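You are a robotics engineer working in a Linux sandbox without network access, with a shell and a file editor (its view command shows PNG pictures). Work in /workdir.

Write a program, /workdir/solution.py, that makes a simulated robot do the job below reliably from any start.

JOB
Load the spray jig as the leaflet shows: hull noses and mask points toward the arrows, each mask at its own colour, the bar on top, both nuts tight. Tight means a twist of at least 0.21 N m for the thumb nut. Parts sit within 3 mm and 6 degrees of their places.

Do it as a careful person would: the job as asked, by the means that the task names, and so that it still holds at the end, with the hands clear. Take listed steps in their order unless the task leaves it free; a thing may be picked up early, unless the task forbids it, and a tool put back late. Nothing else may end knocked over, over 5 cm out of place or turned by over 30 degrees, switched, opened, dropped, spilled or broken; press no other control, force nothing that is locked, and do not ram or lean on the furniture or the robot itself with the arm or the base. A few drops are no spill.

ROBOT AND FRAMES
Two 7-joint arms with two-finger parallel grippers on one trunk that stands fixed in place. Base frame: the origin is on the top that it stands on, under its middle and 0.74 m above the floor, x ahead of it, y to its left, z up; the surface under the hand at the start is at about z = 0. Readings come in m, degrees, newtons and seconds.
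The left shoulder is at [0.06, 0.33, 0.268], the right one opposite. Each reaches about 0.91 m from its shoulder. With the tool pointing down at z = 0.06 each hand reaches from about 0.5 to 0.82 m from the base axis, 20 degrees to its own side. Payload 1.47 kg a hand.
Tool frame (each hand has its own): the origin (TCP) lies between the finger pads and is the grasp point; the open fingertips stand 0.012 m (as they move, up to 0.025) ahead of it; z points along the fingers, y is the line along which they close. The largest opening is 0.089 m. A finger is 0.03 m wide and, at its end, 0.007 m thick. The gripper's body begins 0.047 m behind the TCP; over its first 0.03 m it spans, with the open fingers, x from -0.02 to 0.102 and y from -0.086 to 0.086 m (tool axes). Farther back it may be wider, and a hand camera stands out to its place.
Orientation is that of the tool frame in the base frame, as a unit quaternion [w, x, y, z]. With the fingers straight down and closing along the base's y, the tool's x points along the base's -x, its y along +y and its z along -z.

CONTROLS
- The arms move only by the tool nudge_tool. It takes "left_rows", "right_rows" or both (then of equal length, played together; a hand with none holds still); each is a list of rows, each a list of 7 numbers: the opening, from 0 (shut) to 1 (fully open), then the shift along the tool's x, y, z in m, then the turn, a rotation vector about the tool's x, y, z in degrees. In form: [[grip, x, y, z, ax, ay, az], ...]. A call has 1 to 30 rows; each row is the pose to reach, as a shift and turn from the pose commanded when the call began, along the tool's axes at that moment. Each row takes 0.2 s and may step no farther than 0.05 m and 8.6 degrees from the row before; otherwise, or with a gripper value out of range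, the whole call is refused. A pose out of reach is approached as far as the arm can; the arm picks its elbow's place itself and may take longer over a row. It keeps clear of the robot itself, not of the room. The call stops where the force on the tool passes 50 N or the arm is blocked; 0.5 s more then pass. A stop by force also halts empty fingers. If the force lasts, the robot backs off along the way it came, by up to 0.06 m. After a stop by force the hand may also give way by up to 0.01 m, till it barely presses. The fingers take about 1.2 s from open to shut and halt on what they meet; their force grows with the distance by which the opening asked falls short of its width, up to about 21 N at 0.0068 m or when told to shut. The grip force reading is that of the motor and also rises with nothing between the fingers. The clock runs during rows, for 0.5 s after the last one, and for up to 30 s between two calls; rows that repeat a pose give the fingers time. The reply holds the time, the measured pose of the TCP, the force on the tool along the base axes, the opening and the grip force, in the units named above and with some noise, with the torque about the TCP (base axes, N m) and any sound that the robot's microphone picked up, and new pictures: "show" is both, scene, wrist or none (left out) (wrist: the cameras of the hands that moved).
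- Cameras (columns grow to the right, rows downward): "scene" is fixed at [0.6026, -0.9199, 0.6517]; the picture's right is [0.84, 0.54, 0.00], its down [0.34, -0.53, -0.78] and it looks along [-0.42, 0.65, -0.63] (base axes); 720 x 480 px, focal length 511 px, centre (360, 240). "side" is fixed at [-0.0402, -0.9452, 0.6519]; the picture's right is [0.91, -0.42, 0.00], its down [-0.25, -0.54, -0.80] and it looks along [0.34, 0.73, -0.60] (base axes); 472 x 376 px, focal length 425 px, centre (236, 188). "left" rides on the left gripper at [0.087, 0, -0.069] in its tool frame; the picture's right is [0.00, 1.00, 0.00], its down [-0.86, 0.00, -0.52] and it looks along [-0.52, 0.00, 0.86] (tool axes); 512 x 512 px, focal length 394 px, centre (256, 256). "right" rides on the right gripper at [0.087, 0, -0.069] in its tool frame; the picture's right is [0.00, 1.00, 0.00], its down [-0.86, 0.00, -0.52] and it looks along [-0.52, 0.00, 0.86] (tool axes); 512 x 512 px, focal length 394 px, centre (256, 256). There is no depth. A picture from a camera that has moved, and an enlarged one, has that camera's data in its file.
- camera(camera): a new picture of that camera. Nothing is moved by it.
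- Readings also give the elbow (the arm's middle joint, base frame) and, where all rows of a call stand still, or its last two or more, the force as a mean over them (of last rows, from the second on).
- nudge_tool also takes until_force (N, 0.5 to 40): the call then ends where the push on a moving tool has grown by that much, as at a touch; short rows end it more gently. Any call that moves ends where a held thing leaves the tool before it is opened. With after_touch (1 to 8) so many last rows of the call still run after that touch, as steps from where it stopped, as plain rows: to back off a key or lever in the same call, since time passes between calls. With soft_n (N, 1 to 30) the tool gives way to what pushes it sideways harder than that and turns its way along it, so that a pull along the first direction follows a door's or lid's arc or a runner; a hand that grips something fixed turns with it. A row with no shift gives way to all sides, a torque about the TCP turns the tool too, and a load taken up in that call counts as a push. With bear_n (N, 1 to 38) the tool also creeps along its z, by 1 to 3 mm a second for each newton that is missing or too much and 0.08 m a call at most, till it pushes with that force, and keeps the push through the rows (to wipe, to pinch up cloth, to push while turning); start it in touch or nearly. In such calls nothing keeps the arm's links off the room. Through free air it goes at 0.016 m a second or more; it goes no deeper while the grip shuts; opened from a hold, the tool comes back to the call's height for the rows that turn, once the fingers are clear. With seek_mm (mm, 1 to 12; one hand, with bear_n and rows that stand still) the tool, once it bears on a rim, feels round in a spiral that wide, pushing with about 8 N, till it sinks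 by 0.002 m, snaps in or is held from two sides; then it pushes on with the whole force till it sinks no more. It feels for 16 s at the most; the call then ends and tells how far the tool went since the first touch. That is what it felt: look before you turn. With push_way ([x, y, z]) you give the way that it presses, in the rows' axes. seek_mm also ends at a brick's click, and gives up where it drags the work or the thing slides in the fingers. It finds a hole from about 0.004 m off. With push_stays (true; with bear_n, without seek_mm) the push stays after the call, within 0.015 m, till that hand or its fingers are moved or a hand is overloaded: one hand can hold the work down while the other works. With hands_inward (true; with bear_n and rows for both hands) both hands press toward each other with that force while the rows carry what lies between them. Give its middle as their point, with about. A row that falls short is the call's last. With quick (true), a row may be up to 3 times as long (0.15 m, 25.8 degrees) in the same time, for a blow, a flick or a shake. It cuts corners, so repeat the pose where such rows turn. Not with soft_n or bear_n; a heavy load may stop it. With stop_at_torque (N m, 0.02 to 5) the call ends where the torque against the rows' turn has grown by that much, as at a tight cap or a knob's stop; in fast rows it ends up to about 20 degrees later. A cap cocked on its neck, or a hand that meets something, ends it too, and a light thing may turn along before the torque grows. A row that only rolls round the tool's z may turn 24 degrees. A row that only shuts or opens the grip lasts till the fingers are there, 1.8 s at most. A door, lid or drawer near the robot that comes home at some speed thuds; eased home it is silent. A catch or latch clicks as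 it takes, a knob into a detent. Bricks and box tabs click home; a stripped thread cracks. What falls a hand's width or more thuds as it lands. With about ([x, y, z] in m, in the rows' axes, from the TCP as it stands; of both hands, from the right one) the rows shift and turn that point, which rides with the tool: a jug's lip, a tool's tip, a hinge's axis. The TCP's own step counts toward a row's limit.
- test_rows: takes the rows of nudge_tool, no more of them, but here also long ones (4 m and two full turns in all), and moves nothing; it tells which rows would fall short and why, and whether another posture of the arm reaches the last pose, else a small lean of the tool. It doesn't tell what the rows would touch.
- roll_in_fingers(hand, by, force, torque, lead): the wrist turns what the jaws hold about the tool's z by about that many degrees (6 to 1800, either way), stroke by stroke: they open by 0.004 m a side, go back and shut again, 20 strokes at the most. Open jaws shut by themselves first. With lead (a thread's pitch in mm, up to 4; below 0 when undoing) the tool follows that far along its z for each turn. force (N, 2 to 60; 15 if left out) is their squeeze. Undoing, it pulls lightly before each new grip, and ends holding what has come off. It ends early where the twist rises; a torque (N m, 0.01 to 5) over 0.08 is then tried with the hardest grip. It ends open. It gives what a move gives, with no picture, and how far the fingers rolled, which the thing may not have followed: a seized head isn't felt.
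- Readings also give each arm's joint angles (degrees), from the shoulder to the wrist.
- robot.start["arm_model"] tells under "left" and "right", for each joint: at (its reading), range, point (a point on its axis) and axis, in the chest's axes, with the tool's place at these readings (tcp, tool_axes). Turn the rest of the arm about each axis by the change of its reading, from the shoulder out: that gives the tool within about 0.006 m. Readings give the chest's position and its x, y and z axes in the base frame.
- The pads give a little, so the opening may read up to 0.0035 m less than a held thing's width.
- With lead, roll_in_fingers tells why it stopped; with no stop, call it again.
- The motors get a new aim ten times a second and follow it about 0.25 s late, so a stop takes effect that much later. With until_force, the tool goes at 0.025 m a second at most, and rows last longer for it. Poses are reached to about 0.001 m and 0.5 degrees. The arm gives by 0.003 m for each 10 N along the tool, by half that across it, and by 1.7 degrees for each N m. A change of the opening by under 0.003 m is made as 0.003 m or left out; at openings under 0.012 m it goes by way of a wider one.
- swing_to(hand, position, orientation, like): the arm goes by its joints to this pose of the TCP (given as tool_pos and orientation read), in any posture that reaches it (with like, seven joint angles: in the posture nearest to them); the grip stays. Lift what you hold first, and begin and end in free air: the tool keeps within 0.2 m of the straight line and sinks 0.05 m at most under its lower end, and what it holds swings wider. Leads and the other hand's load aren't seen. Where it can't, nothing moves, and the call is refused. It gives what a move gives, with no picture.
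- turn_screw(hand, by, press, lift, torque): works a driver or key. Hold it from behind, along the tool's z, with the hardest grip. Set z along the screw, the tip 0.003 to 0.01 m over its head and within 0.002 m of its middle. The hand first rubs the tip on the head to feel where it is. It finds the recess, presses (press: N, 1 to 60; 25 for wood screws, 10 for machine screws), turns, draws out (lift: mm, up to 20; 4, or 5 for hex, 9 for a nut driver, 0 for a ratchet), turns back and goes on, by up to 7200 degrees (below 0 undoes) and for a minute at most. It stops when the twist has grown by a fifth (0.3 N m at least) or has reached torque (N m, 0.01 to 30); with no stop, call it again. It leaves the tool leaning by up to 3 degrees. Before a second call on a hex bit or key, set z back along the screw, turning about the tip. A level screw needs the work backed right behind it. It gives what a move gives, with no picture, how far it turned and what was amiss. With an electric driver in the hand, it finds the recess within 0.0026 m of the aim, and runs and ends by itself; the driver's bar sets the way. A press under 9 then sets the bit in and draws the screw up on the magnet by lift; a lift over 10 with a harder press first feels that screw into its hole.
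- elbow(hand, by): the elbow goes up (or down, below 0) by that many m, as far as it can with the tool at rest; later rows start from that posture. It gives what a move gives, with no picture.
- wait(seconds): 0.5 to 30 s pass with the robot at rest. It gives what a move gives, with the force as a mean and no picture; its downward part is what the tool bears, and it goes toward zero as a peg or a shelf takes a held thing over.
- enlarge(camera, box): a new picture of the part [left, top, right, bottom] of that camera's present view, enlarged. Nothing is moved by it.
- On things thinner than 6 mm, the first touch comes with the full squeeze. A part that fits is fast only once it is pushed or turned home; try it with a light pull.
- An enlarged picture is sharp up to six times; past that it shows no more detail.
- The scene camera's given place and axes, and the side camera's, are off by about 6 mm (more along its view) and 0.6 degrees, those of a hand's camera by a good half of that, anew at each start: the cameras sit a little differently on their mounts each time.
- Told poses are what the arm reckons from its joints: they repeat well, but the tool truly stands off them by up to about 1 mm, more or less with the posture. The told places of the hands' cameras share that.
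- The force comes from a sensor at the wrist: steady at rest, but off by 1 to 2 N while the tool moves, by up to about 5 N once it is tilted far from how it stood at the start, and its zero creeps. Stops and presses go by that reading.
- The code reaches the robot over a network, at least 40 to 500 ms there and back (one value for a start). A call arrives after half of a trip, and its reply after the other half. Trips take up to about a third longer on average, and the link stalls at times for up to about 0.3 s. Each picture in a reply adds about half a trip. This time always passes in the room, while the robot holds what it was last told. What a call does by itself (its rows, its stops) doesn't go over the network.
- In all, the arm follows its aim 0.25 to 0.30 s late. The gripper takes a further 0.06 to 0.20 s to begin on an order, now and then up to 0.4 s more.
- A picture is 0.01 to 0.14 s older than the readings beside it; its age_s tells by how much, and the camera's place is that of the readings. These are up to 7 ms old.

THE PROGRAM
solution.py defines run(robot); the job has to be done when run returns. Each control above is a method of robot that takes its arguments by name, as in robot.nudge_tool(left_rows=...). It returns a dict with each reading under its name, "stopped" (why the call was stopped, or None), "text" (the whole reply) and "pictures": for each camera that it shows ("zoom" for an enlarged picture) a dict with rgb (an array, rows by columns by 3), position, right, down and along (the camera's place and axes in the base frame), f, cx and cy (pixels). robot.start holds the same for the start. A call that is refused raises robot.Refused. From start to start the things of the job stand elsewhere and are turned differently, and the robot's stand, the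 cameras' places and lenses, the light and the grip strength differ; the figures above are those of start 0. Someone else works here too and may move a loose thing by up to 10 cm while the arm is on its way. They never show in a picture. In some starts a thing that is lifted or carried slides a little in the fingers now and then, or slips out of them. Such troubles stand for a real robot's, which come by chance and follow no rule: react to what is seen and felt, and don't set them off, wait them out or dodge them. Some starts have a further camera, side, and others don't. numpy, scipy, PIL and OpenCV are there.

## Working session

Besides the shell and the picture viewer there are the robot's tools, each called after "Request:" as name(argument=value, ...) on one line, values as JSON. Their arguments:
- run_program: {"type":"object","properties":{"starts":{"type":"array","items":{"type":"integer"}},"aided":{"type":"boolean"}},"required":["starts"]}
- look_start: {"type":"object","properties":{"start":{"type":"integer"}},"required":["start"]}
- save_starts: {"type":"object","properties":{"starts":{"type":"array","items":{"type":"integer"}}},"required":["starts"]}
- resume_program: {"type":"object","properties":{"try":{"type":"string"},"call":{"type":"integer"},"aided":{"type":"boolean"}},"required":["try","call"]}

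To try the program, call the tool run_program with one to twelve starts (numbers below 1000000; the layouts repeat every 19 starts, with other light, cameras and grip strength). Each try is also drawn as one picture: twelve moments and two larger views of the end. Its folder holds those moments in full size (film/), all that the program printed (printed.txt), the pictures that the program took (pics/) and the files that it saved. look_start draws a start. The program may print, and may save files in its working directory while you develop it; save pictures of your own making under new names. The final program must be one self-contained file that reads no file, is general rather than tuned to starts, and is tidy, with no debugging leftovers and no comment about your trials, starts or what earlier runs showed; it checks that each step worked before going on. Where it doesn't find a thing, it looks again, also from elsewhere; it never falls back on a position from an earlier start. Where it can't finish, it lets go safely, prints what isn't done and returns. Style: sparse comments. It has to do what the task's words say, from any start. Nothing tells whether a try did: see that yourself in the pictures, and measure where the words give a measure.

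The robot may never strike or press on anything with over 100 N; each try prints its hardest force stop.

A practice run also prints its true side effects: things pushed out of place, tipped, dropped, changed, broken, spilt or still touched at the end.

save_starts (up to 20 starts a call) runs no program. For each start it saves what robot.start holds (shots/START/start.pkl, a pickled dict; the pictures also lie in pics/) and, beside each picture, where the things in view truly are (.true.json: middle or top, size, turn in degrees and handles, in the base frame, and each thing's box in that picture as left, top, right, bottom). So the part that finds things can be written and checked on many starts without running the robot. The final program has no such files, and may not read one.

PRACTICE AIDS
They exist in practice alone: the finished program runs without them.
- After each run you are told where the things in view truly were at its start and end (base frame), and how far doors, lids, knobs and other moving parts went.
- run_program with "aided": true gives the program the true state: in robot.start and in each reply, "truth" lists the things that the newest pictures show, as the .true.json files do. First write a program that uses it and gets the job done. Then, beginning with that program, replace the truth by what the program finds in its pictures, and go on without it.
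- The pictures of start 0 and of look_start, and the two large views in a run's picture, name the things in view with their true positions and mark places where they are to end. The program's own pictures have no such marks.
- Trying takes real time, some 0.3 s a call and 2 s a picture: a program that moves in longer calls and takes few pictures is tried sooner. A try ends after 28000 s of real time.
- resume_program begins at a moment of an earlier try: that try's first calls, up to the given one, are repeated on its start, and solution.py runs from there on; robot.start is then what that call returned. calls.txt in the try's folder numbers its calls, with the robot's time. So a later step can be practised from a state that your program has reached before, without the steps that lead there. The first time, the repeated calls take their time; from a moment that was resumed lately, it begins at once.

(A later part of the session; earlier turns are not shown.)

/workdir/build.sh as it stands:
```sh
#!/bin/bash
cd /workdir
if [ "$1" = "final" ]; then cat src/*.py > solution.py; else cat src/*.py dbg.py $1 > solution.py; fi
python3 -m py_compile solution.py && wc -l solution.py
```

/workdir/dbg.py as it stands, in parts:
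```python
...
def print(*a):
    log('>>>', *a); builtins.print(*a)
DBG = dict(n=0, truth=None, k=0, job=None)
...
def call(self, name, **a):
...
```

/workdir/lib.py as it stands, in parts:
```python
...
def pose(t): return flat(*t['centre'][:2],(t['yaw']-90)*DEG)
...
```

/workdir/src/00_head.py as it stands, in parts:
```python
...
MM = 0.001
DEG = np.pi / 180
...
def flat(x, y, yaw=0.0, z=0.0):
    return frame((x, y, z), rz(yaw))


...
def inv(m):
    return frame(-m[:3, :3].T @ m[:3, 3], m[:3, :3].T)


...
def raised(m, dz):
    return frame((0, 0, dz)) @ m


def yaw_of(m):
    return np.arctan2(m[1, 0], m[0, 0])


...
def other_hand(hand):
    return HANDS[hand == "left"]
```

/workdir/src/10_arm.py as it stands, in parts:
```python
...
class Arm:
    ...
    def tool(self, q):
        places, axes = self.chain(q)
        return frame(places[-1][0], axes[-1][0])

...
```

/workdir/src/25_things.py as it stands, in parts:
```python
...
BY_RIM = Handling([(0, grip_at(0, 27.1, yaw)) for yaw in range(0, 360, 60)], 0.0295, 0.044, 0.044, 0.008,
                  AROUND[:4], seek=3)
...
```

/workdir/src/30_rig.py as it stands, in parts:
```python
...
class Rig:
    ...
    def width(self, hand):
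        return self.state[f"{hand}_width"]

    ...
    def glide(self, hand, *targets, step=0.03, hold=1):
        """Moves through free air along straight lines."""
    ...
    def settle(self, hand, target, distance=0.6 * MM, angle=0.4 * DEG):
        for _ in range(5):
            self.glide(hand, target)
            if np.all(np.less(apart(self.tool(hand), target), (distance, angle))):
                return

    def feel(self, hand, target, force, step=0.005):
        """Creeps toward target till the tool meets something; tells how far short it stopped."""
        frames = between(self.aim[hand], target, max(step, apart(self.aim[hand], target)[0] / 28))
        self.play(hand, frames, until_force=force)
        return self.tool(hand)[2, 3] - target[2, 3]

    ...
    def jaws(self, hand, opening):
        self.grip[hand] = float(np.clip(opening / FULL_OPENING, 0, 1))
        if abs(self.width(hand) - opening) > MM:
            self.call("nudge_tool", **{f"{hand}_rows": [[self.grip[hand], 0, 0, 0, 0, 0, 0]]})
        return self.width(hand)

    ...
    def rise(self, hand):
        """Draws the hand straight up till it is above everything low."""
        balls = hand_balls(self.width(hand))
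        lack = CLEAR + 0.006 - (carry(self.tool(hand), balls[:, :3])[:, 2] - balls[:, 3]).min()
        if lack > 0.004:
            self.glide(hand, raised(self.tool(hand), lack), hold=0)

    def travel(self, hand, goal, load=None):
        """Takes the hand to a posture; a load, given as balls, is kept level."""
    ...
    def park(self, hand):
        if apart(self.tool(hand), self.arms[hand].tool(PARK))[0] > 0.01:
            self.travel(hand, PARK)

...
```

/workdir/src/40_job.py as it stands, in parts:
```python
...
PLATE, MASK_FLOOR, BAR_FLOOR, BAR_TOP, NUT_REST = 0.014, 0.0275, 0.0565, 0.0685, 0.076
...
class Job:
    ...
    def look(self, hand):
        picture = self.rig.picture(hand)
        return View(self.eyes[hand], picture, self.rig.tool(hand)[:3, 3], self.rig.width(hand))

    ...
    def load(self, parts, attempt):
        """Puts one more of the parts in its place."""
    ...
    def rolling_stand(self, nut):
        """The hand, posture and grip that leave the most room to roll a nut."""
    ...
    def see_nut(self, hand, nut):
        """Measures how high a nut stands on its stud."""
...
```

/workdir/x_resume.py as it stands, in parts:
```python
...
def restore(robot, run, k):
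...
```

Request:
run_program(starts=[81,82,83,86,85,78,90,93], aided=true)

```text
start 81: the program ran to its end; ended at 1007 s after 419 calls; force stops 0; side effects: none; picture: runs/028_start81/film.png
truly, at the start (base frame, m): spray jig middle [0.312, -0.12, 0.041], turned -90.0 degrees; plain sand casting middle [0.116, 0.043, 0.011], turned -76.0 degrees; green spray mask middle [0.145, -0.546, 0.015], turned -64.0 degrees; plain sand casting middle [0.278, 0.237, 0.011], turned -61.0 degrees; brown spray mask middle [0.294, -0.357, 0.015], turned -86.0 degrees; plain sand casting middle [0.422, 0.313, 0.011], turned 167.0 degrees; white spray mask middle [0.295, -0.482, 0.015], turned 128.0 degrees; clamp bar middle [0.452, -0.16, 0.006], turned -91.0 degrees; thumb nut middle [0.489, 0.134, 0.008], turned -150.0 degrees; thumb nut middle [0.45, -0.395, 0.008], turned -24.0 degrees; spray jig leaflet middle [0.6, -0.145, 0.133], turned -95.0 degrees; green paint jar middle [0.656, -0.44, 0.036], turned -102.0 degrees; brown paint jar middle [0.668, -0.515, 0.036], turned -88.0 degrees; white paint jar middle [0.656, -0.59, 0.036], turned -74.0 degrees
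truly, at the end (base frame, m): spray jig middle [0.312, -0.12, 0.041], turned -90.0 degrees; plain sand casting middle [0.321, -0.03, 0.025], turned -90.0 degrees; green spray mask middle [0.317, -0.03, 0.042], turned -90.0 degrees; plain sand casting middle [0.322, -0.12, 0.025], turned -90.0 degrees; brown spray mask middle [0.318, -0.119, 0.042], turned -90.0 degrees; plain sand casting middle [0.322, -0.21, 0.025], turned -90.0 degrees; white spray mask middle [0.318, -0.21, 0.042], turned -90.0 degrees; clamp bar middle [0.318, -0.12, 0.063], turned -90.0 degrees; thumb nut middle [0.317, -0.268, 0.076], turned 109.0 degrees; thumb nut middle [0.317, 0.028, 0.076], turned 49.0 degrees
load: the hull isn't where it was
The jig is loaded and both nuts are tight.
UNDO -20.0 e to the torque asked for [48.0] [49.0]
UNDO -1.0 e to the torque asked for [105.0] [109.0]

start 82: the program ran to its end; ended at 939 s after 392 calls; force stops 0; side effects: none; picture: runs/028_start82/film.png
truly, at the start (base frame, m): spray jig middle [0.312, 0.18, 0.041], turned -90.0 degrees; plain sand casting middle [0.174, 0.469, 0.011], turned 87.0 degrees; green spray mask middle [0.38, -0.284, 0.015], turned 174.0 degrees; plain sand casting middle [0.402, 0.545, 0.011], turned -142.0 degrees; brown spray mask middle [0.177, -0.068, 0.015], turned -140.0 degrees; plain sand casting middle [0.574, 0.436, 0.011], turned 124.0 degrees; white spray mask middle [0.326, -0.151, 0.015], turned 116.0 degrees; clamp bar middle [0.446, 0.149, 0.006], turned -95.0 degrees; thumb nut middle [0.392, 0.437, 0.008], turned 179.0 degrees; thumb nut middle [0.362, -0.056, 0.008], turned -22.0 degrees; spray jig leaflet middle [0.616, 0.142, 0.133], turned -89.0 degrees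; green paint jar middle [0.656, -0.14, 0.036], turned -102.0 degrees; brown paint jar middle [0.668, -0.215, 0.036], turned -88.0 degrees; white paint jar middle [0.656, -0.29, 0.036], turned -74.0 degrees
truly, at the end (base frame, m): spray jig middle [0.311, 0.18, 0.041], turned -90.0 degrees; plain sand casting middle [0.321, 0.181, 0.025], turned -90.0 degrees; green spray mask middle [0.316, 0.271, 0.042], turned -90.0 degrees; plain sand casting middle [0.321, 0.09, 0.025], turned -90.0 degrees; brown spray mask middle [0.317, 0.18, 0.042], turned -90.0 degrees; plain sand casting middle [0.32, 0.27, 0.025], turned -90.0 degrees; white spray mask middle [0.317, 0.09, 0.042], turned -90.0 degrees; clamp bar middle [0.316, 0.181, 0.063], turned -90.0 degrees; thumb nut middle [0.316, 0.032, 0.076], turned 99.0 degrees; thumb nut middle [0.316, 0.328, 0.076], turned 58.0 degrees
The jig is loaded and both nuts are tight.
UNDO -40.0  [77.0] [99.0]
UNDO -1.0 e to the torque asked for [57.0] [58.0]

start 83: the program ran to its end; ended at 1078 s after 450 calls; force stops 0; side effects: none; picture: runs/028_start83/film.png
truly, at the start (base frame, m): spray jig middle [0.312, 0.18, 0.041], turned -90.0 degrees; plain sand casting middle [0.294, 0.403, 0.011], turned -100.0 degrees; green spray mask middle [0.168, -0.206, 0.015], turned -59.0 degrees; plain sand casting middle [0.234, 0.516, 0.011], turned -153.0 degrees; brown spray mask middle [0.354, -0.053, 0.015], turned -98.0 degrees; plain sand casting middle [0.28, 0.644, 0.011], turned 71.0 degrees; white spray mask middle [0.178, -0.07, 0.015], turned 122.0 degrees; clamp bar middle [0.425, 0.173, 0.006], turned -90.0 degrees; thumb nut middle [0.402, 0.438, 0.008], turned 27.0 degrees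; thumb nut middle [0.502, -0.104, 0.008], turned -64.0 degrees; spray jig leaflet middle [0.581, 0.198, 0.133], turned -95.0 degrees; green paint jar middle [0.656, -0.14, 0.036], turned -102.0 degrees; brown paint jar middle [0.668, -0.215, 0.036], turned -88.0 degrees
truly, at the end (base frame, m): spray jig middle [0.312, 0.18, 0.041], turned -90.0 degrees; plain sand casting middle [0.32, 0.18, 0.025], turned -90.0 degrees; green spray mask middle [0.317, 0.27, 0.042], turned -90.0 degrees; plain sand casting middle [0.321, 0.27, 0.025], turned -90.0 degrees; brown spray mask middle [0.317, 0.18, 0.042], turned -90.0 degrees; plain sand casting middle [0.321, 0.09, 0.025], turned -90.0 degrees; white spray mask middle [0.317, 0.09, 0.042], turned -90.0 degrees; clamp bar middle [0.317, 0.18, 0.063], turned -90.0 degrees; thumb nut middle [0.316, 0.032, 0.076], turned -80.0 degrees; thumb nut middle [0.317, 0.328, 0.076], turned 54.0 degrees
load: the hull has shifted in the fingers
load: stopped in row 5 (left hand): the held thing left the tool; the commanded pose is now the measured one
load: stopped in row 6 (left hand): the held thing left the tool; the commanded pose is now the measured one
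The jig is loaded and both nuts are tight.
UNDO -1.0 e to the torque asked for [-80.0] [-80.0]
UNDO -40.0  [13.0] [54.0]

start 86: the program ran to its end; ended at 940 s after 370 calls; force stops 0; side effects: none; picture: runs/028_start86/film.png
truly, at the start (base frame, m): spray jig middle [0.312, 0.03, 0.041], turned -90.0 degrees; plain sand casting middle [0.352, 0.24, 0.011], turned 95.0 degrees; green spray mask middle [0.456, -0.343, 0.015], turned 129.0 degrees; plain sand casting middle [0.316, 0.338, 0.011], turned -139.0 degrees; brown spray mask middle [0.25, -0.197, 0.015], turned -102.0 degrees; plain sand casting middle [0.529, 0.376, 0.011], turned 111.0 degrees; white spray mask middle [0.299, -0.323, 0.015], turned 112.0 degrees; clamp bar middle [0.433, -0.033, 0.006], turned -94.0 degrees; thumb nut middle [0.465, 0.203, 0.008], turned 53.0 degrees; thumb nut middle [0.509, -0.229, 0.008], turned 105.0 degrees; spray jig leaflet middle [0.615, 0.03, 0.133], turned -90.0 degrees; green paint jar middle [0.656, -0.29, 0.036], turned -102.0 degrees; brown paint jar middle [0.668, -0.365, 0.036], turned -88.0 degrees; white paint jar middle [0.656, -0.44, 0.036], turned -74.0 degrees
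truly, at the end (base frame, m): spray jig middle [0.312, 0.03, 0.041], turned -90.0 degrees; plain sand casting middle [0.322, 0.119, 0.025], turned -90.0 degrees; green spray mask middle [0.318, 0.12, 0.042], turned -90.0 degrees; plain sand casting middle [0.321, 0.03, 0.025], turned -90.0 degrees; brown spray mask middle [0.317, 0.029, 0.042], turned -89.0 degrees; plain sand casting middle [0.321, -0.061, 0.025], turned -90.0 degrees; white spray mask middle [0.317, -0.06, 0.042], turned -90.0 degrees; clamp bar middle [0.317, 0.03, 0.063], turned -90.0 degrees; thumb nut middle [0.317, 0.178, 0.076], turned 39.0 degrees; thumb nut middle [0.317, -0.118, 0.076], turned 132.0 degrees
The jig is loaded and both nuts are tight.
UNDO trouble the jig isn't where it was
UNDO -40.0  [93.0] [132.0]

start 85: the program ran to its end; ended at 1387 s after 615 calls; force stops 0; side effects: none; picture: runs/028_start85/film.png
truly, at the start (base frame, m): spray jig middle [0.212, -0.02, 0.041], turned -90.0 degrees; plain sand casting middle [0.06, 0.168, 0.011], turned -71.0 degrees; green spray mask middle [0.151, -0.488, 0.015], turned -169.0 degrees; plain sand casting middle [0.188, 0.277, 0.011], turned -11.0 degrees; brown spray mask middle [0.18, -0.237, 0.015], turned -87.0 degrees; plain sand casting middle [0.215, 0.472, 0.011], turned -18.0 degrees; white spray mask middle [0.22, -0.375, 0.015], turned -89.0 degrees; clamp bar middle [0.333, -0.037, 0.006], turned -92.0 degrees; thumb nut middle [0.406, 0.294, 0.008], turned 173.0 degrees; thumb nut middle [0.278, -0.306, 0.008], turned -120.0 degrees; spray jig leaflet middle [0.478, 0.02, 0.133], turned -89.0 degrees; white paint jar middle [0.556, -0.49, 0.036], turned -74.0 degrees; brown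 paint jar middle [0.568, -0.415, 0.036], turned -88.0 degrees; green paint jar middle [0.556, -0.34, 0.036], turned -102.0 degrees
truly, at the end (base frame, m): spray jig middle [0.212, -0.02, 0.041], turned -90.0 degrees; plain sand casting middle [0.22, -0.02, 0.025], turned -90.0 degrees; green spray mask middle [0.216, 0.071, 0.042], turned -90.0 degrees; plain sand casting middle [0.22, 0.071, 0.025], turned -90.0 degrees; brown spray mask middle [0.216, -0.02, 0.042], turned -90.0 degrees; plain sand casting middle [0.22, -0.109, 0.025], turned -90.0 degrees; white spray mask middle [0.216, -0.109, 0.042], turned -90.0 degrees; clamp bar middle [0.217, -0.02, 0.063], turned -90.0 degrees; thumb nut middle [0.217, 0.128, 0.076], turned 158.0 degrees; thumb nut middle [0.216, -0.168, 0.076], turned -30.0 degrees
load: the hull isn't where it was
load: stopped in row 5 (left hand): the held thing left the tool; the commanded pose is now the measured one
load: stopped in row 6 (right hand): the held thing left the tool; the commanded pose is now the measured one
load: the right arm took another posture
load: the nut lay upside down
load: the nut had to be put down on the way
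The jig is loaded and both nuts are tight.
UNDO 0.0 e to the torque asked for [158.0] [158.0]
UNDO 0.0 e to the torque asked for [-30.0] [-30.0]

start 78: the program ran to its end; ended at 1101 s after 475 calls; force stops 0; side effects: none; picture: runs/028_start78/film.png
truly, at the start (base frame, m): spray jig middle [0.215, 0.16, 0.041], turned -86.0 degrees; plain sand casting middle [0.38, 0.245, 0.011], turned -175.0 degrees; green spray mask middle [0.204, -0.342, 0.015], turned 115.0 degrees; plain sand casting middle [0.377, 0.547, 0.011], turned 98.0 degrees; brown spray mask middle [0.289, -0.081, 0.015], turned -90.0 degrees; plain sand casting middle [0.249, 0.577, 0.011], turned -123.0 degrees; white spray mask middle [0.338, -0.202, 0.015], turned 86.0 degrees; clamp bar middle [0.441, 0.18, 0.006], turned -90.0 degrees; thumb nut middle [0.436, 0.392, 0.008], turned -85.0 degrees; thumb nut middle [0.504, -0.125, 0.008], turned 126.0 degrees; spray jig leaflet middle [0.588, 0.191, 0.133], turned -93.0 degrees; green paint jar middle [0.656, -0.14, 0.036], turned -102.0 degrees; brown paint jar middle [0.668, -0.215, 0.036], turned -88.0 degrees
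truly, at the end (base frame, m): spray jig middle [0.214, 0.16, 0.041], turned -86.0 degrees; plain sand casting middle [0.216, 0.251, 0.025], turned -85.0 degrees; green spray mask middle [0.212, 0.251, 0.042], turned -86.0 degrees; plain sand casting middle [0.23, 0.071, 0.025], turned -86.0 degrees; brown spray mask middle [0.219, 0.16, 0.042], turned -85.0 degrees; plain sand casting middle [0.222, 0.16, 0.025], turned -85.0 degrees; white spray mask middle [0.225, 0.071, 0.042], turned -86.0 degrees; clamp bar middle [0.22, 0.161, 0.063], turned -86.0 degrees; thumb nut middle [0.23, 0.013, 0.076], turned 179.0 degrees; thumb nut middle [0.208, 0.308, 0.076], turned 92.0 degrees
load: the hull isn't where it was
load: the green mask had to be put down on the way
load: stopped (left hand): the held thing left the tool; the commanded pose is now the measured one
The jig is loaded and both nuts are tight.
UNDO -1.0 e to the torque asked for [176.0] [-179.0]
UNDO 0.0 e to the torque asked for [117.0] [92.0]

start 90: the program ran to its end; ended at 1050 s after 392 calls; force stops 0; side effects: none; picture: runs/028_start90/film.png
truly, at the start (base frame, m): spray jig middle [0.262, 0.18, 0.041], turned -90.0 degrees; plain sand casting middle [0.435, 0.578, 0.011], turned -156.0 degrees; green spray mask middle [0.416, -0.302, 0.015], turned -21.0 degrees; plain sand casting middle [0.077, 0.473, 0.011], turned 52.0 degrees; brown spray mask middle [0.162, -0.049, 0.015], turned -91.0 degrees; plain sand casting middle [0.276, 0.505, 0.011], turned 143.0 degrees; white spray mask middle [0.381, -0.165, 0.015], turned 62.0 degrees; clamp bar middle [0.373, 0.158, 0.006], turned -91.0 degrees; thumb nut middle [0.387, 0.42, 0.008], turned 145.0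 degrees; thumb nut middle [0.437, -0.071, 0.008], turned 110.0 degrees; spray jig leaflet middle [0.545, 0.194, 0.133], turned -90.0 degrees; green paint jar middle [0.606, -0.14, 0.036], turned -102.0 degrees; brown paint jar middle [0.618, -0.215, 0.036], turned -88.0 degrees; white paint jar middle [0.606, -0.29, 0.036], turned -74.0 degrees
truly, at the end (base frame, m): spray jig middle [0.262, 0.18, 0.041], turned -90.0 degrees; plain sand casting middle [0.271, 0.27, 0.025], turned -90.0 degrees; green spray mask middle [0.268, 0.271, 0.042], turned -90.0 degrees; plain sand casting middle [0.271, 0.179, 0.025], turned -90.0 degrees; brown spray mask middle [0.268, 0.179, 0.042], turned -90.0 degrees; plain sand casting middle [0.271, 0.09, 0.025], turned -90.0 degrees; white spray mask middle [0.267, 0.09, 0.042], turned -90.0 degrees; clamp bar middle [0.267, 0.181, 0.063], turned -90.0 degrees; thumb nut middle [0.267, 0.032, 0.076], turned 44.0 degrees; thumb nut middle [0.267, 0.328, 0.076], turned 114.0 degrees
The jig is loaded and both nuts are tight.
UNDO -1.0 e to the torque asked for [43.0] [44.0]
UNDO -40.0  [96.0] [114.0]

start 93: the program ran to its end; ended at 1057 s after 407 calls; force stops 0; side effects: none; picture: runs/028_start93/film.png
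truly, at the start (base frame, m): spray jig middle [0.262, 0.18, 0.041], turned -90.0 degrees; plain sand casting middle [0.47, 0.471, 0.011], turned 110.0 degrees; green spray mask middle [0.28, -0.273, 0.015], turned -1.0 degrees; plain sand casting middle [0.138, 0.536, 0.011], turned -25.0 degrees; brown spray mask middle [0.331, -0.047, 0.015], turned -84.0 degrees; plain sand casting middle [0.215, 0.699, 0.011], turned -132.0 degrees; white spray mask middle [0.241, -0.126, 0.015], turned 91.0 degrees; clamp bar middle [0.403, 0.202, 0.006], turned -87.0 degrees; thumb nut middle [0.26, 0.396, 0.008], turned 109.0 degrees; thumb nut middle [0.442, -0.133, 0.008], turned 169.0 degrees; spray jig leaflet middle [0.549, 0.181, 0.133], turned -86.0 degrees; green paint jar middle [0.606, -0.14, 0.036], turned -102.0 degrees; brown paint jar middle [0.618, -0.215, 0.036], turned -88.0 degrees; white paint jar middle [0.606, -0.29, 0.036], turned -74.0 degrees
truly, at the end (base frame, m): spray jig middle [0.262, 0.18, 0.041], turned -90.0 degrees; plain sand casting middle [0.272, 0.27, 0.025], turned -90.0 degrees; green spray mask middle [0.268, 0.27, 0.042], turned -90.0 degrees; plain sand casting middle [0.27, 0.18, 0.025], turned -90.0 degrees; brown spray mask middle [0.267, 0.18, 0.042], turned -90.0 degrees; plain sand casting middle [0.271, 0.09, 0.025], turned -89.0 degrees; white spray mask middle [0.268, 0.09, 0.042], turned -90.0 degrees; clamp bar middle [0.267, 0.18, 0.063], turned -90.0 degrees; thumb nut middle [0.267, 0.328, 0.076], turned 92.0 degrees; thumb nut middle [0.267, 0.032, 0.076], turned 159.0 degrees
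load: the grip on the nut is wrong
load: the nut lies otherwise than planned for
The jig is loaded and both nuts are tight.
UNDO -1.0 e to the torque asked for [92.0] [92.0]
UNDO -1.0 e to the torque asked for [157.0] [159.0]
```

```bash
cd /workdir && for s in 81 82 83 86 78 90; do echo "=== $s"; grep -E "roll_in_fingers|UNDO|tighten" runs/028_start$s/log.txt | cut -c1-330; done
```

```text
=== 81
#287 t=454 tighten nut {'attempt': 0}
   #301 t=514 roll_in_fingers: fingers rolled: 540.0 | strokes: 5
   #308 t=562 roll_in_fingers: fingers rolled: 540.0 | strokes: 5
   #312 t=606 roll_in_fingers: fingers rolled: 540.0 | strokes: 5
   #319 t=654 roll_in_fingers: fingers rolled: 540.0 | strokes: 5
   #326 t=686 roll_in_fingers: fingers rolled: 68.0 | strokes: 4 | stopped: the twist at the wrist rose to the torque asked for
#357 t=729 tighten nut {'attempt': 0}
   #364 t=778 roll_in_fingers: fingers rolled: 540.0 | strokes: 5
   #371 t=826 roll_in_fingers: fingers rolled: 540.0 | strokes: 5
   #378 t=873 roll_in_fingers: fingers rolled: 540.0 | strokes: 5
   #381 t=917 roll_in_fingers: fingers rolled: 540.0 | strokes: 5
   #384 t=933 roll_in_fingers: fingers rolled: 16.0 | strokes: 2 | stopped: the twist at the wrist rose to the torque asked for
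   #401 t=970 roll_in_fingers: fingers rolled: -20.0 | strokes: 2 | stopped: the twist at the wrist rose to the torque asked for
>>> UNDO -20.0 e to the torque asked for [48.0] [49.0]
   #416 t=1002 roll_in_fingers: fingers rolled: -1.0 | strokes: 2 | stopped: the twist at the wrist rose to the torque asked for
>>> UNDO -1.0 e to the torque asked for [105.0] [109.0]
=== 82
#269 t=432 tighten nut {'attempt': 0}
   #279 t=484 roll_in_fingers: fingers rolled: 540.0 | strokes: 5
   #282 t=528 roll_in_fingers: fingers rolled: 540.0 | strokes: 5
   #289 t=576 roll_in_fingers: fingers rolled: 540.0 | strokes: 5
   #292 t=620 roll_in_fingers: fingers rolled: 540.0 | strokes: 5
   #296 t=637 roll_in_fingers: fingers rolled: 20.0 | strokes: 2 | stopped: the twist at the wrist rose to the torque asked for
#329 t=680 tighten nut {'attempt': 0}
   #336 t=721 roll_in_fingers: fingers rolled: 540.0 | strokes: 4
   #344 t=765 roll_in_fingers: fingers rolled: 540.0 | strokes: 4
   #352 t=809 roll_in_fingers: fingers rolled: 540.0 | strokes: 4
   #358 t=851 roll_in_fingers: fingers rolled: 540.0 | strokes: 4
   #362 t=871 roll_in_fingers: fingers rolled: 9.0 | strokes: 2 | stopped: the twist at the wrist rose to the torque asked for
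   #376 t=906 roll_in_fingers: fingers rolled: -40.0 | strokes: 2
>>> UNDO -40.0  [77.0] [99.0]
   #389 t=934 roll_in_fingers: fingers rolled: -1.0 | strokes: 2 | stopped: the twist at the wrist rose to the torque asked for
>>> UNDO -1.0 e to the torque asked for [57.0] [58.0]
=== 83
#308 t=511 tighten nut {'attempt': 0}
   #314 t=562 roll_in_fingers: fingers rolled: 540.0 | strokes: 5
   #317 t=606 roll_in_fingers: fingers rolled: 540.0 | strokes: 5
   #324 t=654 roll_in_fingers: fingers rolled: 540.0 | strokes: 5
   #327 t=698 roll_in_fingers: fingers rolled: 540.0 | strokes: 5
   #330 t=714 roll_in_fingers: fingers rolled: 1.0 | strokes: 2 | stopped: the twist at the wrist rose to the torque asked for
#382 t=793 tighten nut {'attempt': 0}
   #389 t=835 roll_in_fingers: fingers rolled: 540.0 | strokes: 4
   #397 t=880 roll_in_fingers: fingers rolled: 540.0 | strokes: 4
   #405 t=924 roll_in_fingers: fingers rolled: 540.0 | strokes: 4
   #413 t=970 roll_in_fingers: fingers rolled: 540.0 | strokes: 4
   #421 t=1010 roll_in_fingers: fingers rolled: 149.0 | strokes: 4 | stopped: the twist at the wrist rose to the torque asked for
   #435 t=1043 roll_in_fingers: fingers rolled: -1.0 | strokes: 2 | stopped: the twist at the wrist rose to the torque asked for
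>>> UNDO -1.0 e to the torque asked for [-80.0] [-80.0]
   #447 t=1072 roll_in_fingers: fingers rolled: -40.0 | strokes: 2
>>> UNDO -40.0  [13.0] [54.0]
=== 86
#263 t=445 tighten nut {'attempt': 0}
   #269 t=494 roll_in_fingers: fingers rolled: 540.0 | strokes: 5
   #272 t=539 roll_in_fingers: fingers rolled: 540.0 | strokes: 5
   #279 t=589 roll_in_fingers: fingers rolled: 540.0 | strokes: 5
   #282 t=633 roll_in_fingers: fingers rolled: 540.0 | strokes: 5
   #289 t=654 roll_in_fingers: fingers rolled: 10.0 | strokes: 2 | stopped: the twist at the wrist rose to the torque asked for
#319 t=698 tighten nut {'attempt': 0}
   #330 t=746 roll_in_fingers: fingers rolled: 540.0 | strokes: 4
   #334 t=786 roll_in_fingers: fingers rolled: 540.0 | strokes: 4
   #338 t=827 roll_in_fingers: fingers rolled: 540.0 | strokes: 4
   #346 t=872 roll_in_fingers: fingers rolled: 540.0 | strokes: 4
   #350 t=893 roll_in_fingers: fingers rolled: 9.0 | strokes: 2 | stopped: the twist at the wrist rose to the torque asked for
>>> UNDO trouble the jig isn't where it was
   #367 t=935 roll_in_fingers: fingers rolled: -40.0 | strokes: 2
>>> UNDO -40.0  [93.0] [132.0]
=== 78
#340 t=559 tighten nut {'attempt': 0}
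   #350 t=612 roll_in_fingers: fingers rolled: 540.0 | strokes: 5
   #357 t=659 roll_in_fingers: fingers rolled: 540.0 | strokes: 5
   #364 t=708 roll_in_fingers: fingers rolled: 540.0 | strokes: 5
   #371 t=755 roll_in_fingers: fingers rolled: 540.0 | strokes: 5
   #377 t=775 roll_in_fingers: fingers rolled: 31.0 | strokes: 2 | stopped: the twist at the wrist rose to the torque asked for
#410 t=822 tighten nut {'attempt': 0}
   #420 t=875 roll_in_fingers: fingers rolled: 540.0 | strokes: 5
   #423 t=919 roll_in_fingers: fingers rolled: 540.0 | strokes: 5
   #430 t=967 roll_in_fingers: fingers rolled: 540.0 | strokes: 5
   #436 t=1013 roll_in_fingers: fingers rolled: 540.0 | strokes: 5
   #443 t=1034 roll_in_fingers: fingers rolled: 31.0 | strokes: 2 | stopped: the twist at the wrist rose to the torque asked for
   #459 t=1067 roll_in_fingers: fingers rolled: -1.0 | strokes: 2 | stopped: the twist at the wrist rose to the torque asked for
>>> UNDO -1.0 e to the torque asked for [176.0] [-179.0]
   #471 t=1095 roll_in_fingers: fingers rolled: 0.0 | strokes: 2 | stopped: the twist at the wrist rose to the torque asked for
>>> UNDO 0.0 e to the torque asked for [117.0] [92.0]
=== 90
#268 t=500 tighten nut {'attempt': 0}
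   #278 t=556 roll_in_fingers: fingers rolled: 540.0 | strokes: 5
   #283 t=603 roll_in_fingers: fingers rolled: 540.0 | strokes: 5
   #286 t=648 roll_in_fingers: fingers rolled: 540.0 | strokes: 5
   #289 t=692 roll_in_fingers: fingers rolled: 540.0 | strokes: 5
   #292 t=708 roll_in_fingers: fingers rolled: 10.0 | strokes: 2 | stopped: the twist at the wrist rose to the torque asked for
#322 t=760 tighten nut {'attempt': 0}
   #332 t=808 roll_in_fingers: fingers rolled: 540.0 | strokes: 4
   #336 t=848 roll_in_fingers: fingers rolled: 540.0 | strokes: 4
   #344 t=893 roll_in_fingers: fingers rolled: 540.0 | strokes: 4
   #352 t=939 roll_in_fingers: fingers rolled: 540.0 | strokes: 4
   #360 t=966 roll_in_fingers: fingers rolled: 1.0 | strokes: 2 | stopped: the twist at the wrist rose to the torque asked for
   #376 t=1006 roll_in_fingers: fingers rolled: -1.0 | strokes: 2 | stopped: the twist at the wrist rose to the torque asked for
>>> UNDO -1.0 e to the torque asked for [43.0] [44.0]
   #388 t=1042 roll_in_fingers: fingers rolled: -40.0 | strokes: 2
>>> UNDO -40.0  [96.0] [114.0]
```

```bash
cd /workdir && cat x_resume.py x1.py; sed -n '355,395p' runs/028_start82/calls.txt | cut -c1-200; tail -40 runs/028_start82/log.txt | cut -c1-200
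```

```text
# ---- resume from the pickles of an earlier run
import glob as _glob
def restore(robot, run, k):
    base = '/workdir/runs/%s/' % run
    D = [pickle.load(open(f, 'rb')) for f in sorted(_glob.glob(base + 'v*.pkl'))[:k]]
    first = pickle.load(open('/workdir/shots/0/start.pkl', 'rb'))
    class P:
        Refused = robot.Refused
        start = first
        def __getattr__(s, n): return getattr(robot, n)
    job = Job(P()); job.rig.state = robot.start
    job.rig.aim = {h: job.rig.tool(h) for h in HANDS}
    job.rig.grip = {h: 0.0 if job.rig.gripping(h) else min(1, job.rig.width(h) / FULL_OPENING) for h in HANDS}
    for d in D: job.eyes[d['hand']].error, job.eyes[d['hand']].cast = d['error'], d['cast']
    job.room.survey([View(job.eyes[d['hand']], d['pic'], d['state'][d['hand'] + '_tool_pos'], d['state'][d['hand'] + '_width']) for d in D[:4]])
    job.jig = D[-1]['jig']
    for p, (n, pose, grip, seat) in zip(job.parts, D[-1]['parts']): p.pose, p.grip, p.seat = pose, grip, seat
    job.nest_of = {m.name: y for m, y in zip(MASKS.values(), (90, 0, -90))}
    return job


# ---- resume from the pickles of an earlier run
import glob as _glob
def restore(robot, run, k):
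    base = '/workdir/runs/%s/' % run
    D = [pickle.load(open(f, 'rb')) for f in sorted(_glob.glob(base + 'v*.pkl'))[:k]]
    first = pickle.load(open('/workdir/shots/0/start.pkl', 'rb'))
    class P:
        Refused = robot.Refused
        start = first
        def __getattr__(s, n): return getattr(robot, n)
    job = Job(P()); job.rig.state = robot.start
    job.rig.aim = {h: job.rig.tool(h) for h in HANDS}
    job.rig.grip = {h: 0.0 if job.rig.gripping(h) else min(1, job.rig.width(h) / FULL_OPENING) for h in HANDS}
    for d in D: job.eyes[d['hand']].error, job.eyes[d['hand']].cast = d['error'], d['cast']
    job.room.survey([View(job.eyes[d['hand']], d['pic'], d['state'][d['hand'] + '_tool_pos'], d['state'][d['hand'] + '_width']) for d in D[:4]])
    job.jig = D[-1]['jig']
    for p, (n, pose, grip, seat) in zip(job.parts, D[-1]['parts']): p.pose, p.grip, p.seat = pose, grip, seat
    job.nest_of = {m.name: y for m, y in zip(MASKS.values(), (90, 0, -90))}
    return job
def run(robot):
    job = restore(robot, '024_start74', 116)
    job.persist(job.load, job.nuts, attempts=4)
    job.let_go()
355 816.2 s nudge_tool
356 817.3 s nudge_tool
357 818.4 s nudge_tool
358 850.7 s roll_in_fingers
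359 854.0 s nudge_tool
360 857.1 s nudge_tool
361 858.1 s nudge_tool
362 871.3 s roll_in_fingers
363 873.0 s nudge_tool
364 874.5 s nudge_tool
365 875.3 s nudge_tool
366 878.0 s swing_to
367 881.0 s swing_to
368 881.9 s nudge_tool
369 883.3 s nudge_tool
370 885.0 s nudge_tool
371 886.1 s nudge_tool
372 887.1 s nudge_tool
373 888.2 s nudge_tool
374 889.3 s nudge_tool
375 890.4 s nudge_tool
376 905.6 s roll_in_fingers
377 907.1 s nudge_tool
378 908.0 s nudge_tool
379 910.0 s nudge_tool
380 911.7 s swing_to
381 912.6 s nudge_tool
382 914.0 s nudge_tool
383 915.7 s nudge_tool
384 916.7 s nudge_tool
385 917.8 s nudge_tool
386 918.9 s nudge_tool
387 920.0 s nudge_tool
388 921.1 s nudge_tool
389 933.9 s roll_in_fingers
390 935.4 s nudge_tool
391 936.2 s nudge_tool
392 938.9 s swing_to
      v065 see_loose nut 0.97/1 moved [-1.3  3.9  0. ] [-0.  0.  0.] err [-0.4  0.   0. ] [ -0.  -0. 112.]
   #310 feel -> -0.8 mm (0.0s)
      v067 see_held nut 1.00/1 moved [ 0.  -0.1 -0.5] [-0.6  0.3  0. ] err [-0.6 -0.   0. ] [ -0.8  -0.8 112.1]
#315 t=663 convey left nut 
#316 t=665 insert left nut 
      v068 see_held nut 1.00/1 moved [ 0.1  0.1 -0.1] [-0.  -0.1 -0. ] err [ 0.2 -0.1  0.1] [  0.2   0.1 112.3]
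      v068 see_jig jig 0.77/1 moved [-0.2  0.1 -0.2] [ 0.   0.  -0.1] err [ 0.9 -0.8 -0.9] [0.  0.  0.2]
      v068 see_stud jig 1.00/1 moved [-0.9  0.2 -0. ] [0. 0. 0.] err [-0.1 -0.5 -0.9] [0.  0.  0.2]
      v069 see_held nut 0.98/1 moved [ 0.1  0.1 -0.1] [ 0.1 -0.1 -0. ] err [-0.7  0.7  0.1] [  0.4   0.  111.8]
   #326 t=677 nudge_tool: stopped in row 9 (left hand): touch
   #326 feel -> 4.6 mm (0.0s)
      v070 see_jig jig 0.98/1 moved [ 0.9 -0.  -0. ] [0.  0.  0.1] err [-0.1 -0.5 -1. ] [0.  0.  0.3]
      v070 check_seat nut 0.98/2 moved [ 0.2  0.7 -0.5] [-0.1 -0.   0.1] err [-0.4  0.7 -1.4] [ -0.1  -0.2 111.3]
#329 t=680 tighten nut {'attempt': 0}
      v071 see_jig jig 1.00/1 moved [ 0.4 -0.  -0.1] [0.  0.  0.1] err [ 0.2 -0.5 -1.1] [0.  0.  0.4]
      v071 see_nut nut 1.00/2 moved [-0.5  0.8 -0.4] [0.1 0.  0.1] err [-0.9 -0.1 -1.9] [  0.    0.  111.4]
   #333 feel -> 0.1 mm (0.0s)
   #336 t=721 roll_in_fingers: fingers rolled: 540.0 | strokes: 4
   #336 roll -> left [  35.  -39.  -41.  167.  -33.   49. -156.] right [ -1. -25.   0.  75.   0. 100.  -0.] (0.0s)
   #344 t=765 roll_in_fingers: fingers rolled: 540.0 | strokes: 4
   #344 roll -> left [  33.  -37.  -38.  167.  -30.   48. -157.] right [ -1. -25.   0.  75.   0. 100.  -0.] (0.0s)
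   #352 t=809 roll_in_fingers: fingers rolled: 540.0 | strokes: 4
   #352 roll -> left [  33.  -36.  -38.  167.  -29.   47. -158.] right [ -1. -25.   0.  75.   0. 100.  -0.] (0.0s)
   #358 t=851 roll_in_fingers: fingers rolled: 540.0 | strokes: 4
   #358 roll -> left [  32.  -37.  -38.  168.  -30.   46. -159.] right [ -1. -25.   0.  75.   0. 100.  -0.] (0.0s)
   #362 t=871 roll_in_fingers: fingers rolled: 9.0 | strokes: 2 | stopped: the twist at the wrist rose to the torque asked for
   #362 roll -> left [  3. -31.  -3. 169.  -2.  42. -15.] right [ -1. -25.   0.  75.   0. 100.  -0.] (0.0s)
      v072 see_jig jig 1.00/1 moved [ 0.4 -0.  -0.1] [ 0.  0. -0.] err [ 0.4 -0.2 -1.1] [0.  0.  0.3]
      v072 see_nut nut 1.00/2 moved [-0.1 -0.1 -6.8] [ 0.  0. -0.] err [-0.7 -0.3 -1.6] [  0.    0.  123.3]
>>> The jig is loaded and both nuts are tight.
      v073 see_jig jig 0.95/1 moved [ 0.4 -1.1 -0. ] [ 0.   0.  -0.1] err [ 0.3 -1.3 -1.2] [0.  0.  0.2]
      v073 see_nut nut 0.96/2 moved [-0.6 -0.7 -0. ] [ 0.   0.  -0.1] err [ 0.1  0.8 -1.7] [  0.    0.  -76.8]
   #370 feel -> 0.6 mm (0.0s)
   #376 t=906 roll_in_fingers: fingers rolled: -40.0 | strokes: 2
>>> UNDO -40.0  [77.0] [99.0]
      v075 see_jig jig 1.00/1 moved [ 0.   0.  -0.1] [ 0.   0.  -0.1] err [ 0.4 -0.8 -1.3] [0.  0.  0.2]
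      v075 see_nut nut 1.00/2 moved [-0.5 -0.5 -0.1] [ 0.   0.  -0.1] err [-0.4  0.  -1.8] [  0.    0.  123.2]
   #383 feel -> -0.2 mm (0.0s)
   #389 t=934 roll_in_fingers: fingers rolled: -1.0 | strokes: 2 | stopped: the twist at the wrist rose to the torque asked for
>>> UNDO -1.0 e to the torque asked for [57.0] [58.0]
```

```bash
cd /workdir && cat x_resume.py > x1.py && cat >> x1.py <<'E'
def run(robot):
    job = restore(robot, '028_start82', 72); rig = job.rig
    def yaws(): return [t['yaw'] for t in DBG['truth'] if 'nut' in t['name'] and np.linalg.norm(np.array(t['centre'][:2]) - nut.pose[:2, 3]) < .02]
    for k, nut in enumerate(job.nuts):
        plan = job.rolling_stand(nut); hand = plan.hand
        rig.park(other_hand(hand)); rig.rise(hand); rig.jaws(hand, BY_RIM.release); rig.travel(hand, plan.over)
        job.see_nut(hand, nut)
        hold = flat(*nut.pose[:2, 3], z=BAR_TOP) @ plan.grip
        rig.glide(hand, raised(hold, .02)); rig.feel(hand, hold, 5); rig.settle(hand, hold, .4 * MM)
        for sense in (1, -1):
            rig.jaws(hand, BY_RIM.release)
            rig.settle(hand, hold, .4 * MM)
            r = rig.call('wait', seconds=1); m0 = np.array(r[hand + '_moment'])
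            job.look(hand)
            print('nut', k, 'sense', sense, 'open', r[hand + '_moment'], yaws())
            rig.jaws(hand, 0)
            for i in range(10):
                if i: rig.call('nudge_tool', **{hand + '_rows': [[0, 0, 0, 0, 0, 0, sense * 1.0], [0, 0, 0, 0, 0, 0, sense * 2.0]]})
                r = rig.call('wait', seconds=.5); m = np.array(r[hand + '_moment']) - m0
                rig.call('camera', camera=hand)
                print(' %2d tool %.1f twist %.3f F %s w %.4f g %.1f' % (i, yaw_of(inv(hold) @ rig.tool(hand)) / DEG, m[2], r[hand + '_contact_force'], rig.width(hand), r[hand + '_grasp_force']), yaws())
                if abs(m[2]) > .36: break
            rig.aim[hand] = rig.tool(hand)
        rig.jaws(hand, BY_RIM.release)
        rig.glide(hand, raised(rig.tool(hand), .07))
E
./build.sh x1.py
```

```text
1852 solution.py
```

Request:
resume_program(try="028_start82", call=367, aided=true)

```text
start 82: the program ran to its end; ended at 1038 s after 164 calls; force stops 0; side effects: none; picture: runs/029_start82/film.png
truly, at the start (base frame, m): spray jig middle [0.312, 0.18, 0.041], turned -90.0 degrees; plain sand casting middle [0.174, 0.469, 0.011], turned 87.0 degrees; green spray mask middle [0.38, -0.284, 0.015], turned 174.0 degrees; plain sand casting middle [0.402, 0.545, 0.011], turned -142.0 degrees; brown spray mask middle [0.177, -0.068, 0.015], turned -140.0 degrees; plain sand casting middle [0.574, 0.436, 0.011], turned 124.0 degrees; white spray mask middle [0.326, -0.151, 0.015], turned 116.0 degrees; clamp bar middle [0.446, 0.149, 0.006], turned -95.0 degrees; thumb nut middle [0.392, 0.437, 0.008], turned 179.0 degrees; thumb nut middle [0.362, -0.056, 0.008], turned -22.0 degrees; spray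 jig leaflet middle [0.616, 0.142, 0.133], turned -89.0 degrees; green paint jar middle [0.656, -0.14, 0.036], turned -102.0 degrees; brown paint jar middle [0.668, -0.215, 0.036], turned -88.0 degrees; white paint jar middle [0.656, -0.29, 0.036], turned -74.0 degrees
truly, at the end (base frame, m): spray jig middle [0.311, 0.18, 0.041], turned -90.0 degrees; plain sand casting middle [0.321, 0.181, 0.025], turned -90.0 degrees; green spray mask middle [0.316, 0.271, 0.042], turned -90.0 degrees; plain sand casting middle [0.321, 0.09, 0.025], turned -90.0 degrees; brown spray mask middle [0.317, 0.18, 0.042], turned -90.0 degrees; plain sand casting middle [0.32, 0.27, 0.025], turned -90.0 degrees; white spray mask middle [0.317, 0.09, 0.042], turned -90.0 degrees; clamp bar middle [0.316, 0.181, 0.063], turned -90.0 degrees; thumb nut middle [0.316, 0.032, 0.076], turned 77.0 degrees; thumb nut middle [0.316, 0.328, 0.076], turned 62.0 degrees; spray jig leaflet middle [0.616, 0.142, 0.133], turned -89.0 degrees
6 tool 11.7 twist 0.100 F [1.4, 2.6, -0.8] w 0.0289 g 28.3 [77.0]
  7 tool 13.5 twist 0.230 F [1.4, 2.8, -0.9] w 0.0289 g 28.5 [77.0]
  8 tool 15.3 twist 0.140 F [1.1, 2.3, -0.6] w 0.0293 g 27.7 [77.0]
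  9 tool 17.5 twist 0.290 F [1.7, 2.6, -1.0] w 0.0293 g 28.4 [77.0]
nut 0 sense -1 open [-0.04, -0.06, 0.0] [77.0]
  0 tool -0.1 twist 0.020 F [0.8, 1.3, -0.6] w 0.0300 g 28.6 [77.0]
  1 tool -1.6 twist -0.110 F [-0.2, 0.3, -0.6] w 0.0300 g 28.1 [77.0]
  2 tool -3.7 twist -0.020 F [-0.2, 0.4, -0.6] w 0.0300 g 27.8 [77.0]
  3 tool -6.1 twist 0.040 F [-0.2, 0.2, -0.6] w 0.0296 g 28.0 [77.0]
  4 tool -7.8 twist -0.010 F [-0.8, -0.2, -0.6] w 0.0296 g 28.3 [77.0]
  5 tool -9.8 twist 0.020 F [-0.7, -0.4, -0.5] w 0.0296 g 27.8 [77.0]
  6 tool -12.1 twist 0.020 F [-0.4, 0.0, -0.5] w 0.0296 g 27.8 [77.0]
  7 tool -14.0 twist 0.150 F [-0.4, -0.1, -0.7] w 0.0293 g 28.0 [77.0]
  8 tool -15.9 twist 0.040 F [-0.6, 0.0, -0.9] w 0.0293 g 28.2 [77.0]
  9 tool -17.6 twist 0.010 F [-0.5, 0.3, -0.7] w 0.0289 g 27.5 [77.0]
nut 1 sense 1 open [-0.05, -0.03, 0.0] [57.0]
  0 tool 0.1 twist -0.030 F [-0.4, 0.3, -0.7] w 0.0300 g 28.4 [57.0]
  1 tool 1.8 twist 0.110 F [-0.1, 0.3, -0.7] w 0.0300 g 27.6 [57.0]
  2 tool 3.8 twist 0.150 F [-0.1, 0.1, -0.8] w 0.0300 g 27.7 [57.0]
  3 tool 6.2 twist -0.080 F [-0.5, 0.0, -0.8] w 0.0296 g 27.9 [57.0]
  4 tool 8.3 twist 0.090 F [-0.2, 0.3, -0.7] w 0.0296 g 27.9 [57.0]
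  5 tool 10.0 twist -0.010 F [-0.4, 0.5, -0.5] w 0.0296 g 27.9 [57.0]
  6 tool 12.2 twist -0.020 F [-0.4, 0.4, -0.6] w 0.0296 g 27.7 [57.0]
  7 tool 14.2 twist -0.030 F [-0.3, 0.7, -0.5] w 0.0293 g 27.9 [57.0]
  8 tool 16.2 twist 0.070 F [-0.5, 0.6, -0.6] w 0.0293 g 28.1 [57.0]
  9 tool 17.9 twist -0.120 F [-0.7, 0.2, -0.5] w 0.0289 g 28.0 [57.0]
nut 1 sense -1 open [-0.05, -0.06, 0.0] [57.0]
  0 tool -0.1 twist 0.100 F [-0.3, -1.0, -0.9] w 0.0300 g 27.6 [57.0]
  1 tool -2.2 twist 0.130 F [-0.1, -0.2, -0.8] w 0.0296 g 27.9 [57.0]
  2 tool -4.1 twist 0.210 F [-1.3, -0.3, -0.8] w 0.0296 g 28.0 [57.0]
  3 tool -6.3 twist 0.230 F [0.2, 0.2, -0.8] w 0.0296 g 28.4 [57.0]
  4 tool -8.1 twist 0.170 F [-0.7, 0.1, -0.6] w 0.0293 g 27.6 [57.0]
  5 tool -10.2 twist -0.080 F [-2.6, 1.8, -0.8] w 0.0293 g 28.2 [57.0]
  6 tool -12.0 twist -0.170 F [0.2, 0.0, -0.9] w 0.0289 g 28.1 [57.0]
  7 tool -14.1 twist -0.160 F [-0.8, -0.1, -0.8] w 0.0289 g 27.6 [58.0]
  8 tool -16.2 twist -0.190 F [0.1, 0.2, -1.0] w 0.0293 g 27.8 [60.0]
  9 tool -17.9 twist -0.140 F [0.0, 0.1, -0.9] w 0.0293 g 28.5 [61.0]
```

```bash
cd /workdir && cat runs/029_start82/printed.txt; python3 - <<'E'
import pickle
d=pickle.load(open('runs/029_start82/v003.pkl','rb'))
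print(d['state']['text'])
E
```

```text
nut 0 sense 1 open [-0.03, -0.04, 0.0] [77.0]
  0 tool 0.0 twist 0.060 F [2.3, 0.1, -0.8] w 0.0300 g 28.4 [77.0]
  1 tool 2.0 twist -0.040 F [-0.8, 0.9, -0.5] w 0.0296 g 28.3 [77.0]
  2 tool 3.9 twist 0.040 F [0.2, 0.5, -0.6] w 0.0296 g 28.4 [77.0]
  3 tool 5.7 twist 0.010 F [0.1, 0.4, -0.7] w 0.0296 g 28.0 [77.0]
  4 tool 8.1 twist -0.100 F [0.1, 0.7, -0.9] w 0.0293 g 27.9 [77.0]
  5 tool 9.9 twist 0.020 F [0.1, 0.4, -0.7] w 0.0293 g 28.0 [77.0]
  6 tool 11.7 twist 0.100 F [1.4, 2.6, -0.8] w 0.0289 g 28.3 [77.0]
  7 tool 13.5 twist 0.230 F [1.4, 2.8, -0.9] w 0.0289 g 28.5 [77.0]
  8 tool 15.3 twist 0.140 F [1.1, 2.3, -0.6] w 0.0293 g 27.7 [77.0]
  9 tool 17.5 twist 0.290 F [1.7, 2.6, -1.0] w 0.0293 g 28.4 [77.0]
nut 0 sense -1 open [-0.04, -0.06, 0.0] [77.0]
  0 tool -0.1 twist 0.020 F [0.8, 1.3, -0.6] w 0.0300 g 28.6 [77.0]
  1 tool -1.6 twist -0.110 F [-0.2, 0.3, -0.6] w 0.0300 g 28.1 [77.0]
  2 tool -3.7 twist -0.020 F [-0.2, 0.4, -0.6] w 0.0300 g 27.8 [77.0]
  3 tool -6.1 twist 0.040 F [-0.2, 0.2, -0.6] w 0.0296 g 28.0 [77.0]
  4 tool -7.8 twist -0.010 F [-0.8, -0.2, -0.6] w 0.0296 g 28.3 [77.0]
  5 tool -9.8 twist 0.020 F [-0.7, -0.4, -0.5] w 0.0296 g 27.8 [77.0]
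  6 tool -12.1 twist 0.020 F [-0.4, 0.0, -0.5] w 0.0296 g 27.8 [77.0]
  7 tool -14.0 twist 0.150 F [-0.4, -0.1, -0.7] w 0.0293 g 28.0 [77.0]
  8 tool -15.9 twist 0.040 F [-0.6, 0.0, -0.9] w 0.0293 g 28.2 [77.0]
  9 tool -17.6 twist 0.010 F [-0.5, 0.3, -0.7] w 0.0289 g 27.5 [77.0]
nut 1 sense 1 open [-0.05, -0.03, 0.0] [57.0]
  0 tool 0.1 twist -0.030 F [-0.4, 0.3, -0.7] w 0.0300 g 28.4 [57.0]
  1 tool 1.8 twist 0.110 F [-0.1, 0.3, -0.7] w 0.0300 g 27.6 [57.0]
  2 tool 3.8 twist 0.150 F [-0.1, 0.1, -0.8] w 0.0300 g 27.7 [57.0]
  3 tool 6.2 twist -0.080 F [-0.5, 0.0, -0.8] w 0.0296 g 27.9 [57.0]
  4 tool 8.3 twist 0.090 F [-0.2, 0.3, -0.7] w 0.0296 g 27.9 [57.0]
  5 tool 10.0 twist -0.010 F [-0.4, 0.5, -0.5] w 0.0296 g 27.9 [57.0]
  6 tool 12.2 twist -0.020 F [-0.4, 0.4, -0.6] w 0.0296 g 27.7 [57.0]
  7 tool 14.2 twist -0.030 F [-0.3, 0.7, -0.5] w 0.0293 g 27.9 [57.0]
  8 tool 16.2 twist 0.070 F [-0.5, 0.6, -0.6] w 0.0293 g 28.1 [57.0]
  9 tool 17.9 twist -0.120 F [-0.7, 0.2, -0.5] w 0.0289 g 28.0 [57.0]
nut 1 sense -1 open [-0.05, -0.06, 0.0] [57.0]
  0 tool -0.1 twist 0.100 F [-0.3, -1.0, -0.9] w 0.0300 g 27.6 [57.0]
  1 tool -2.2 twist 0.130 F [-0.1, -0.2, -0.8] w 0.0296 g 27.9 [57.0]
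  2 tool -4.1 twist 0.210 F [-1.3, -0.3, -0.8] w 0.0296 g 28.0 [57.0]
  3 tool -6.3 twist 0.230 F [0.2, 0.2, -0.8] w 0.0296 g 28.4 [57.0]
  4 tool -8.1 twist 0.170 F [-0.7, 0.1, -0.6] w 0.0293 g 27.6 [57.0]
  5 tool -10.2 twist -0.080 F [-2.6, 1.8, -0.8] w 0.0293 g 28.2 [57.0]
  6 tool -12.0 twist -0.170 F [0.2, 0.0, -0.9] w 0.0289 g 28.1 [57.0]
  7 tool -14.1 twist -0.160 F [-0.8, -0.1, -0.8] w 0.0289 g 27.6 [58.0]
  8 tool -16.2 twist -0.190 F [0.1, 0.2, -1.0] w 0.0293 g 27.8 [60.0]
  9 tool -17.9 twist -0.140 F [0.0, 0.1, -0.9] w 0.0293 g 28.5 [61.0]
t: 935.8
left_tool_pos: [0.3159, 0.0325, 0.0961]
left_orientation: [0.0, 0.924, -0.383, 0.0]
left_contact_force: [-0.5, 0.3, -0.5]
left_mean force: [-0.36, 0.27, -0.66]
left_moment: [-0.05, -0.08, 0.0]
left_width: 0.0445
left_grasp_force: 0.0
left_joint angles: [50.2, -1.9, -0.9, 143.4, -0.1, 38.4, 4.4]
left_elbow: [0.0881, 0.2981, 0.5631]
right_tool_pos: [0.3854, -0.3299, 0.6594]
right_orientation: [0.001, 0.966, 0.0, 0.259]
right_contact_force: [1.0, -0.1, -0.6]
right_mean force: [0.97, -0.12, -0.6]
right_moment: [0.03, 0.04, -0.03]
right_width: 0.0334
right_grasp_force: 0.1
right_joint angles: [-0.8, -25.1, 0.4, 75.1, 0.3, 100.0, -0.2]
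right_elbow: [-0.017, -0.3289, 0.556]
left joints allow a turn about the tool's z of: [180.0, -170.0]
chest position: [-0.0001, -0.0, 0.268]
chest axes: [[1.0, 0.0, 0.0], [0.0, 1.0, 0.0], [0.0, 0.0, 1.0]]
```

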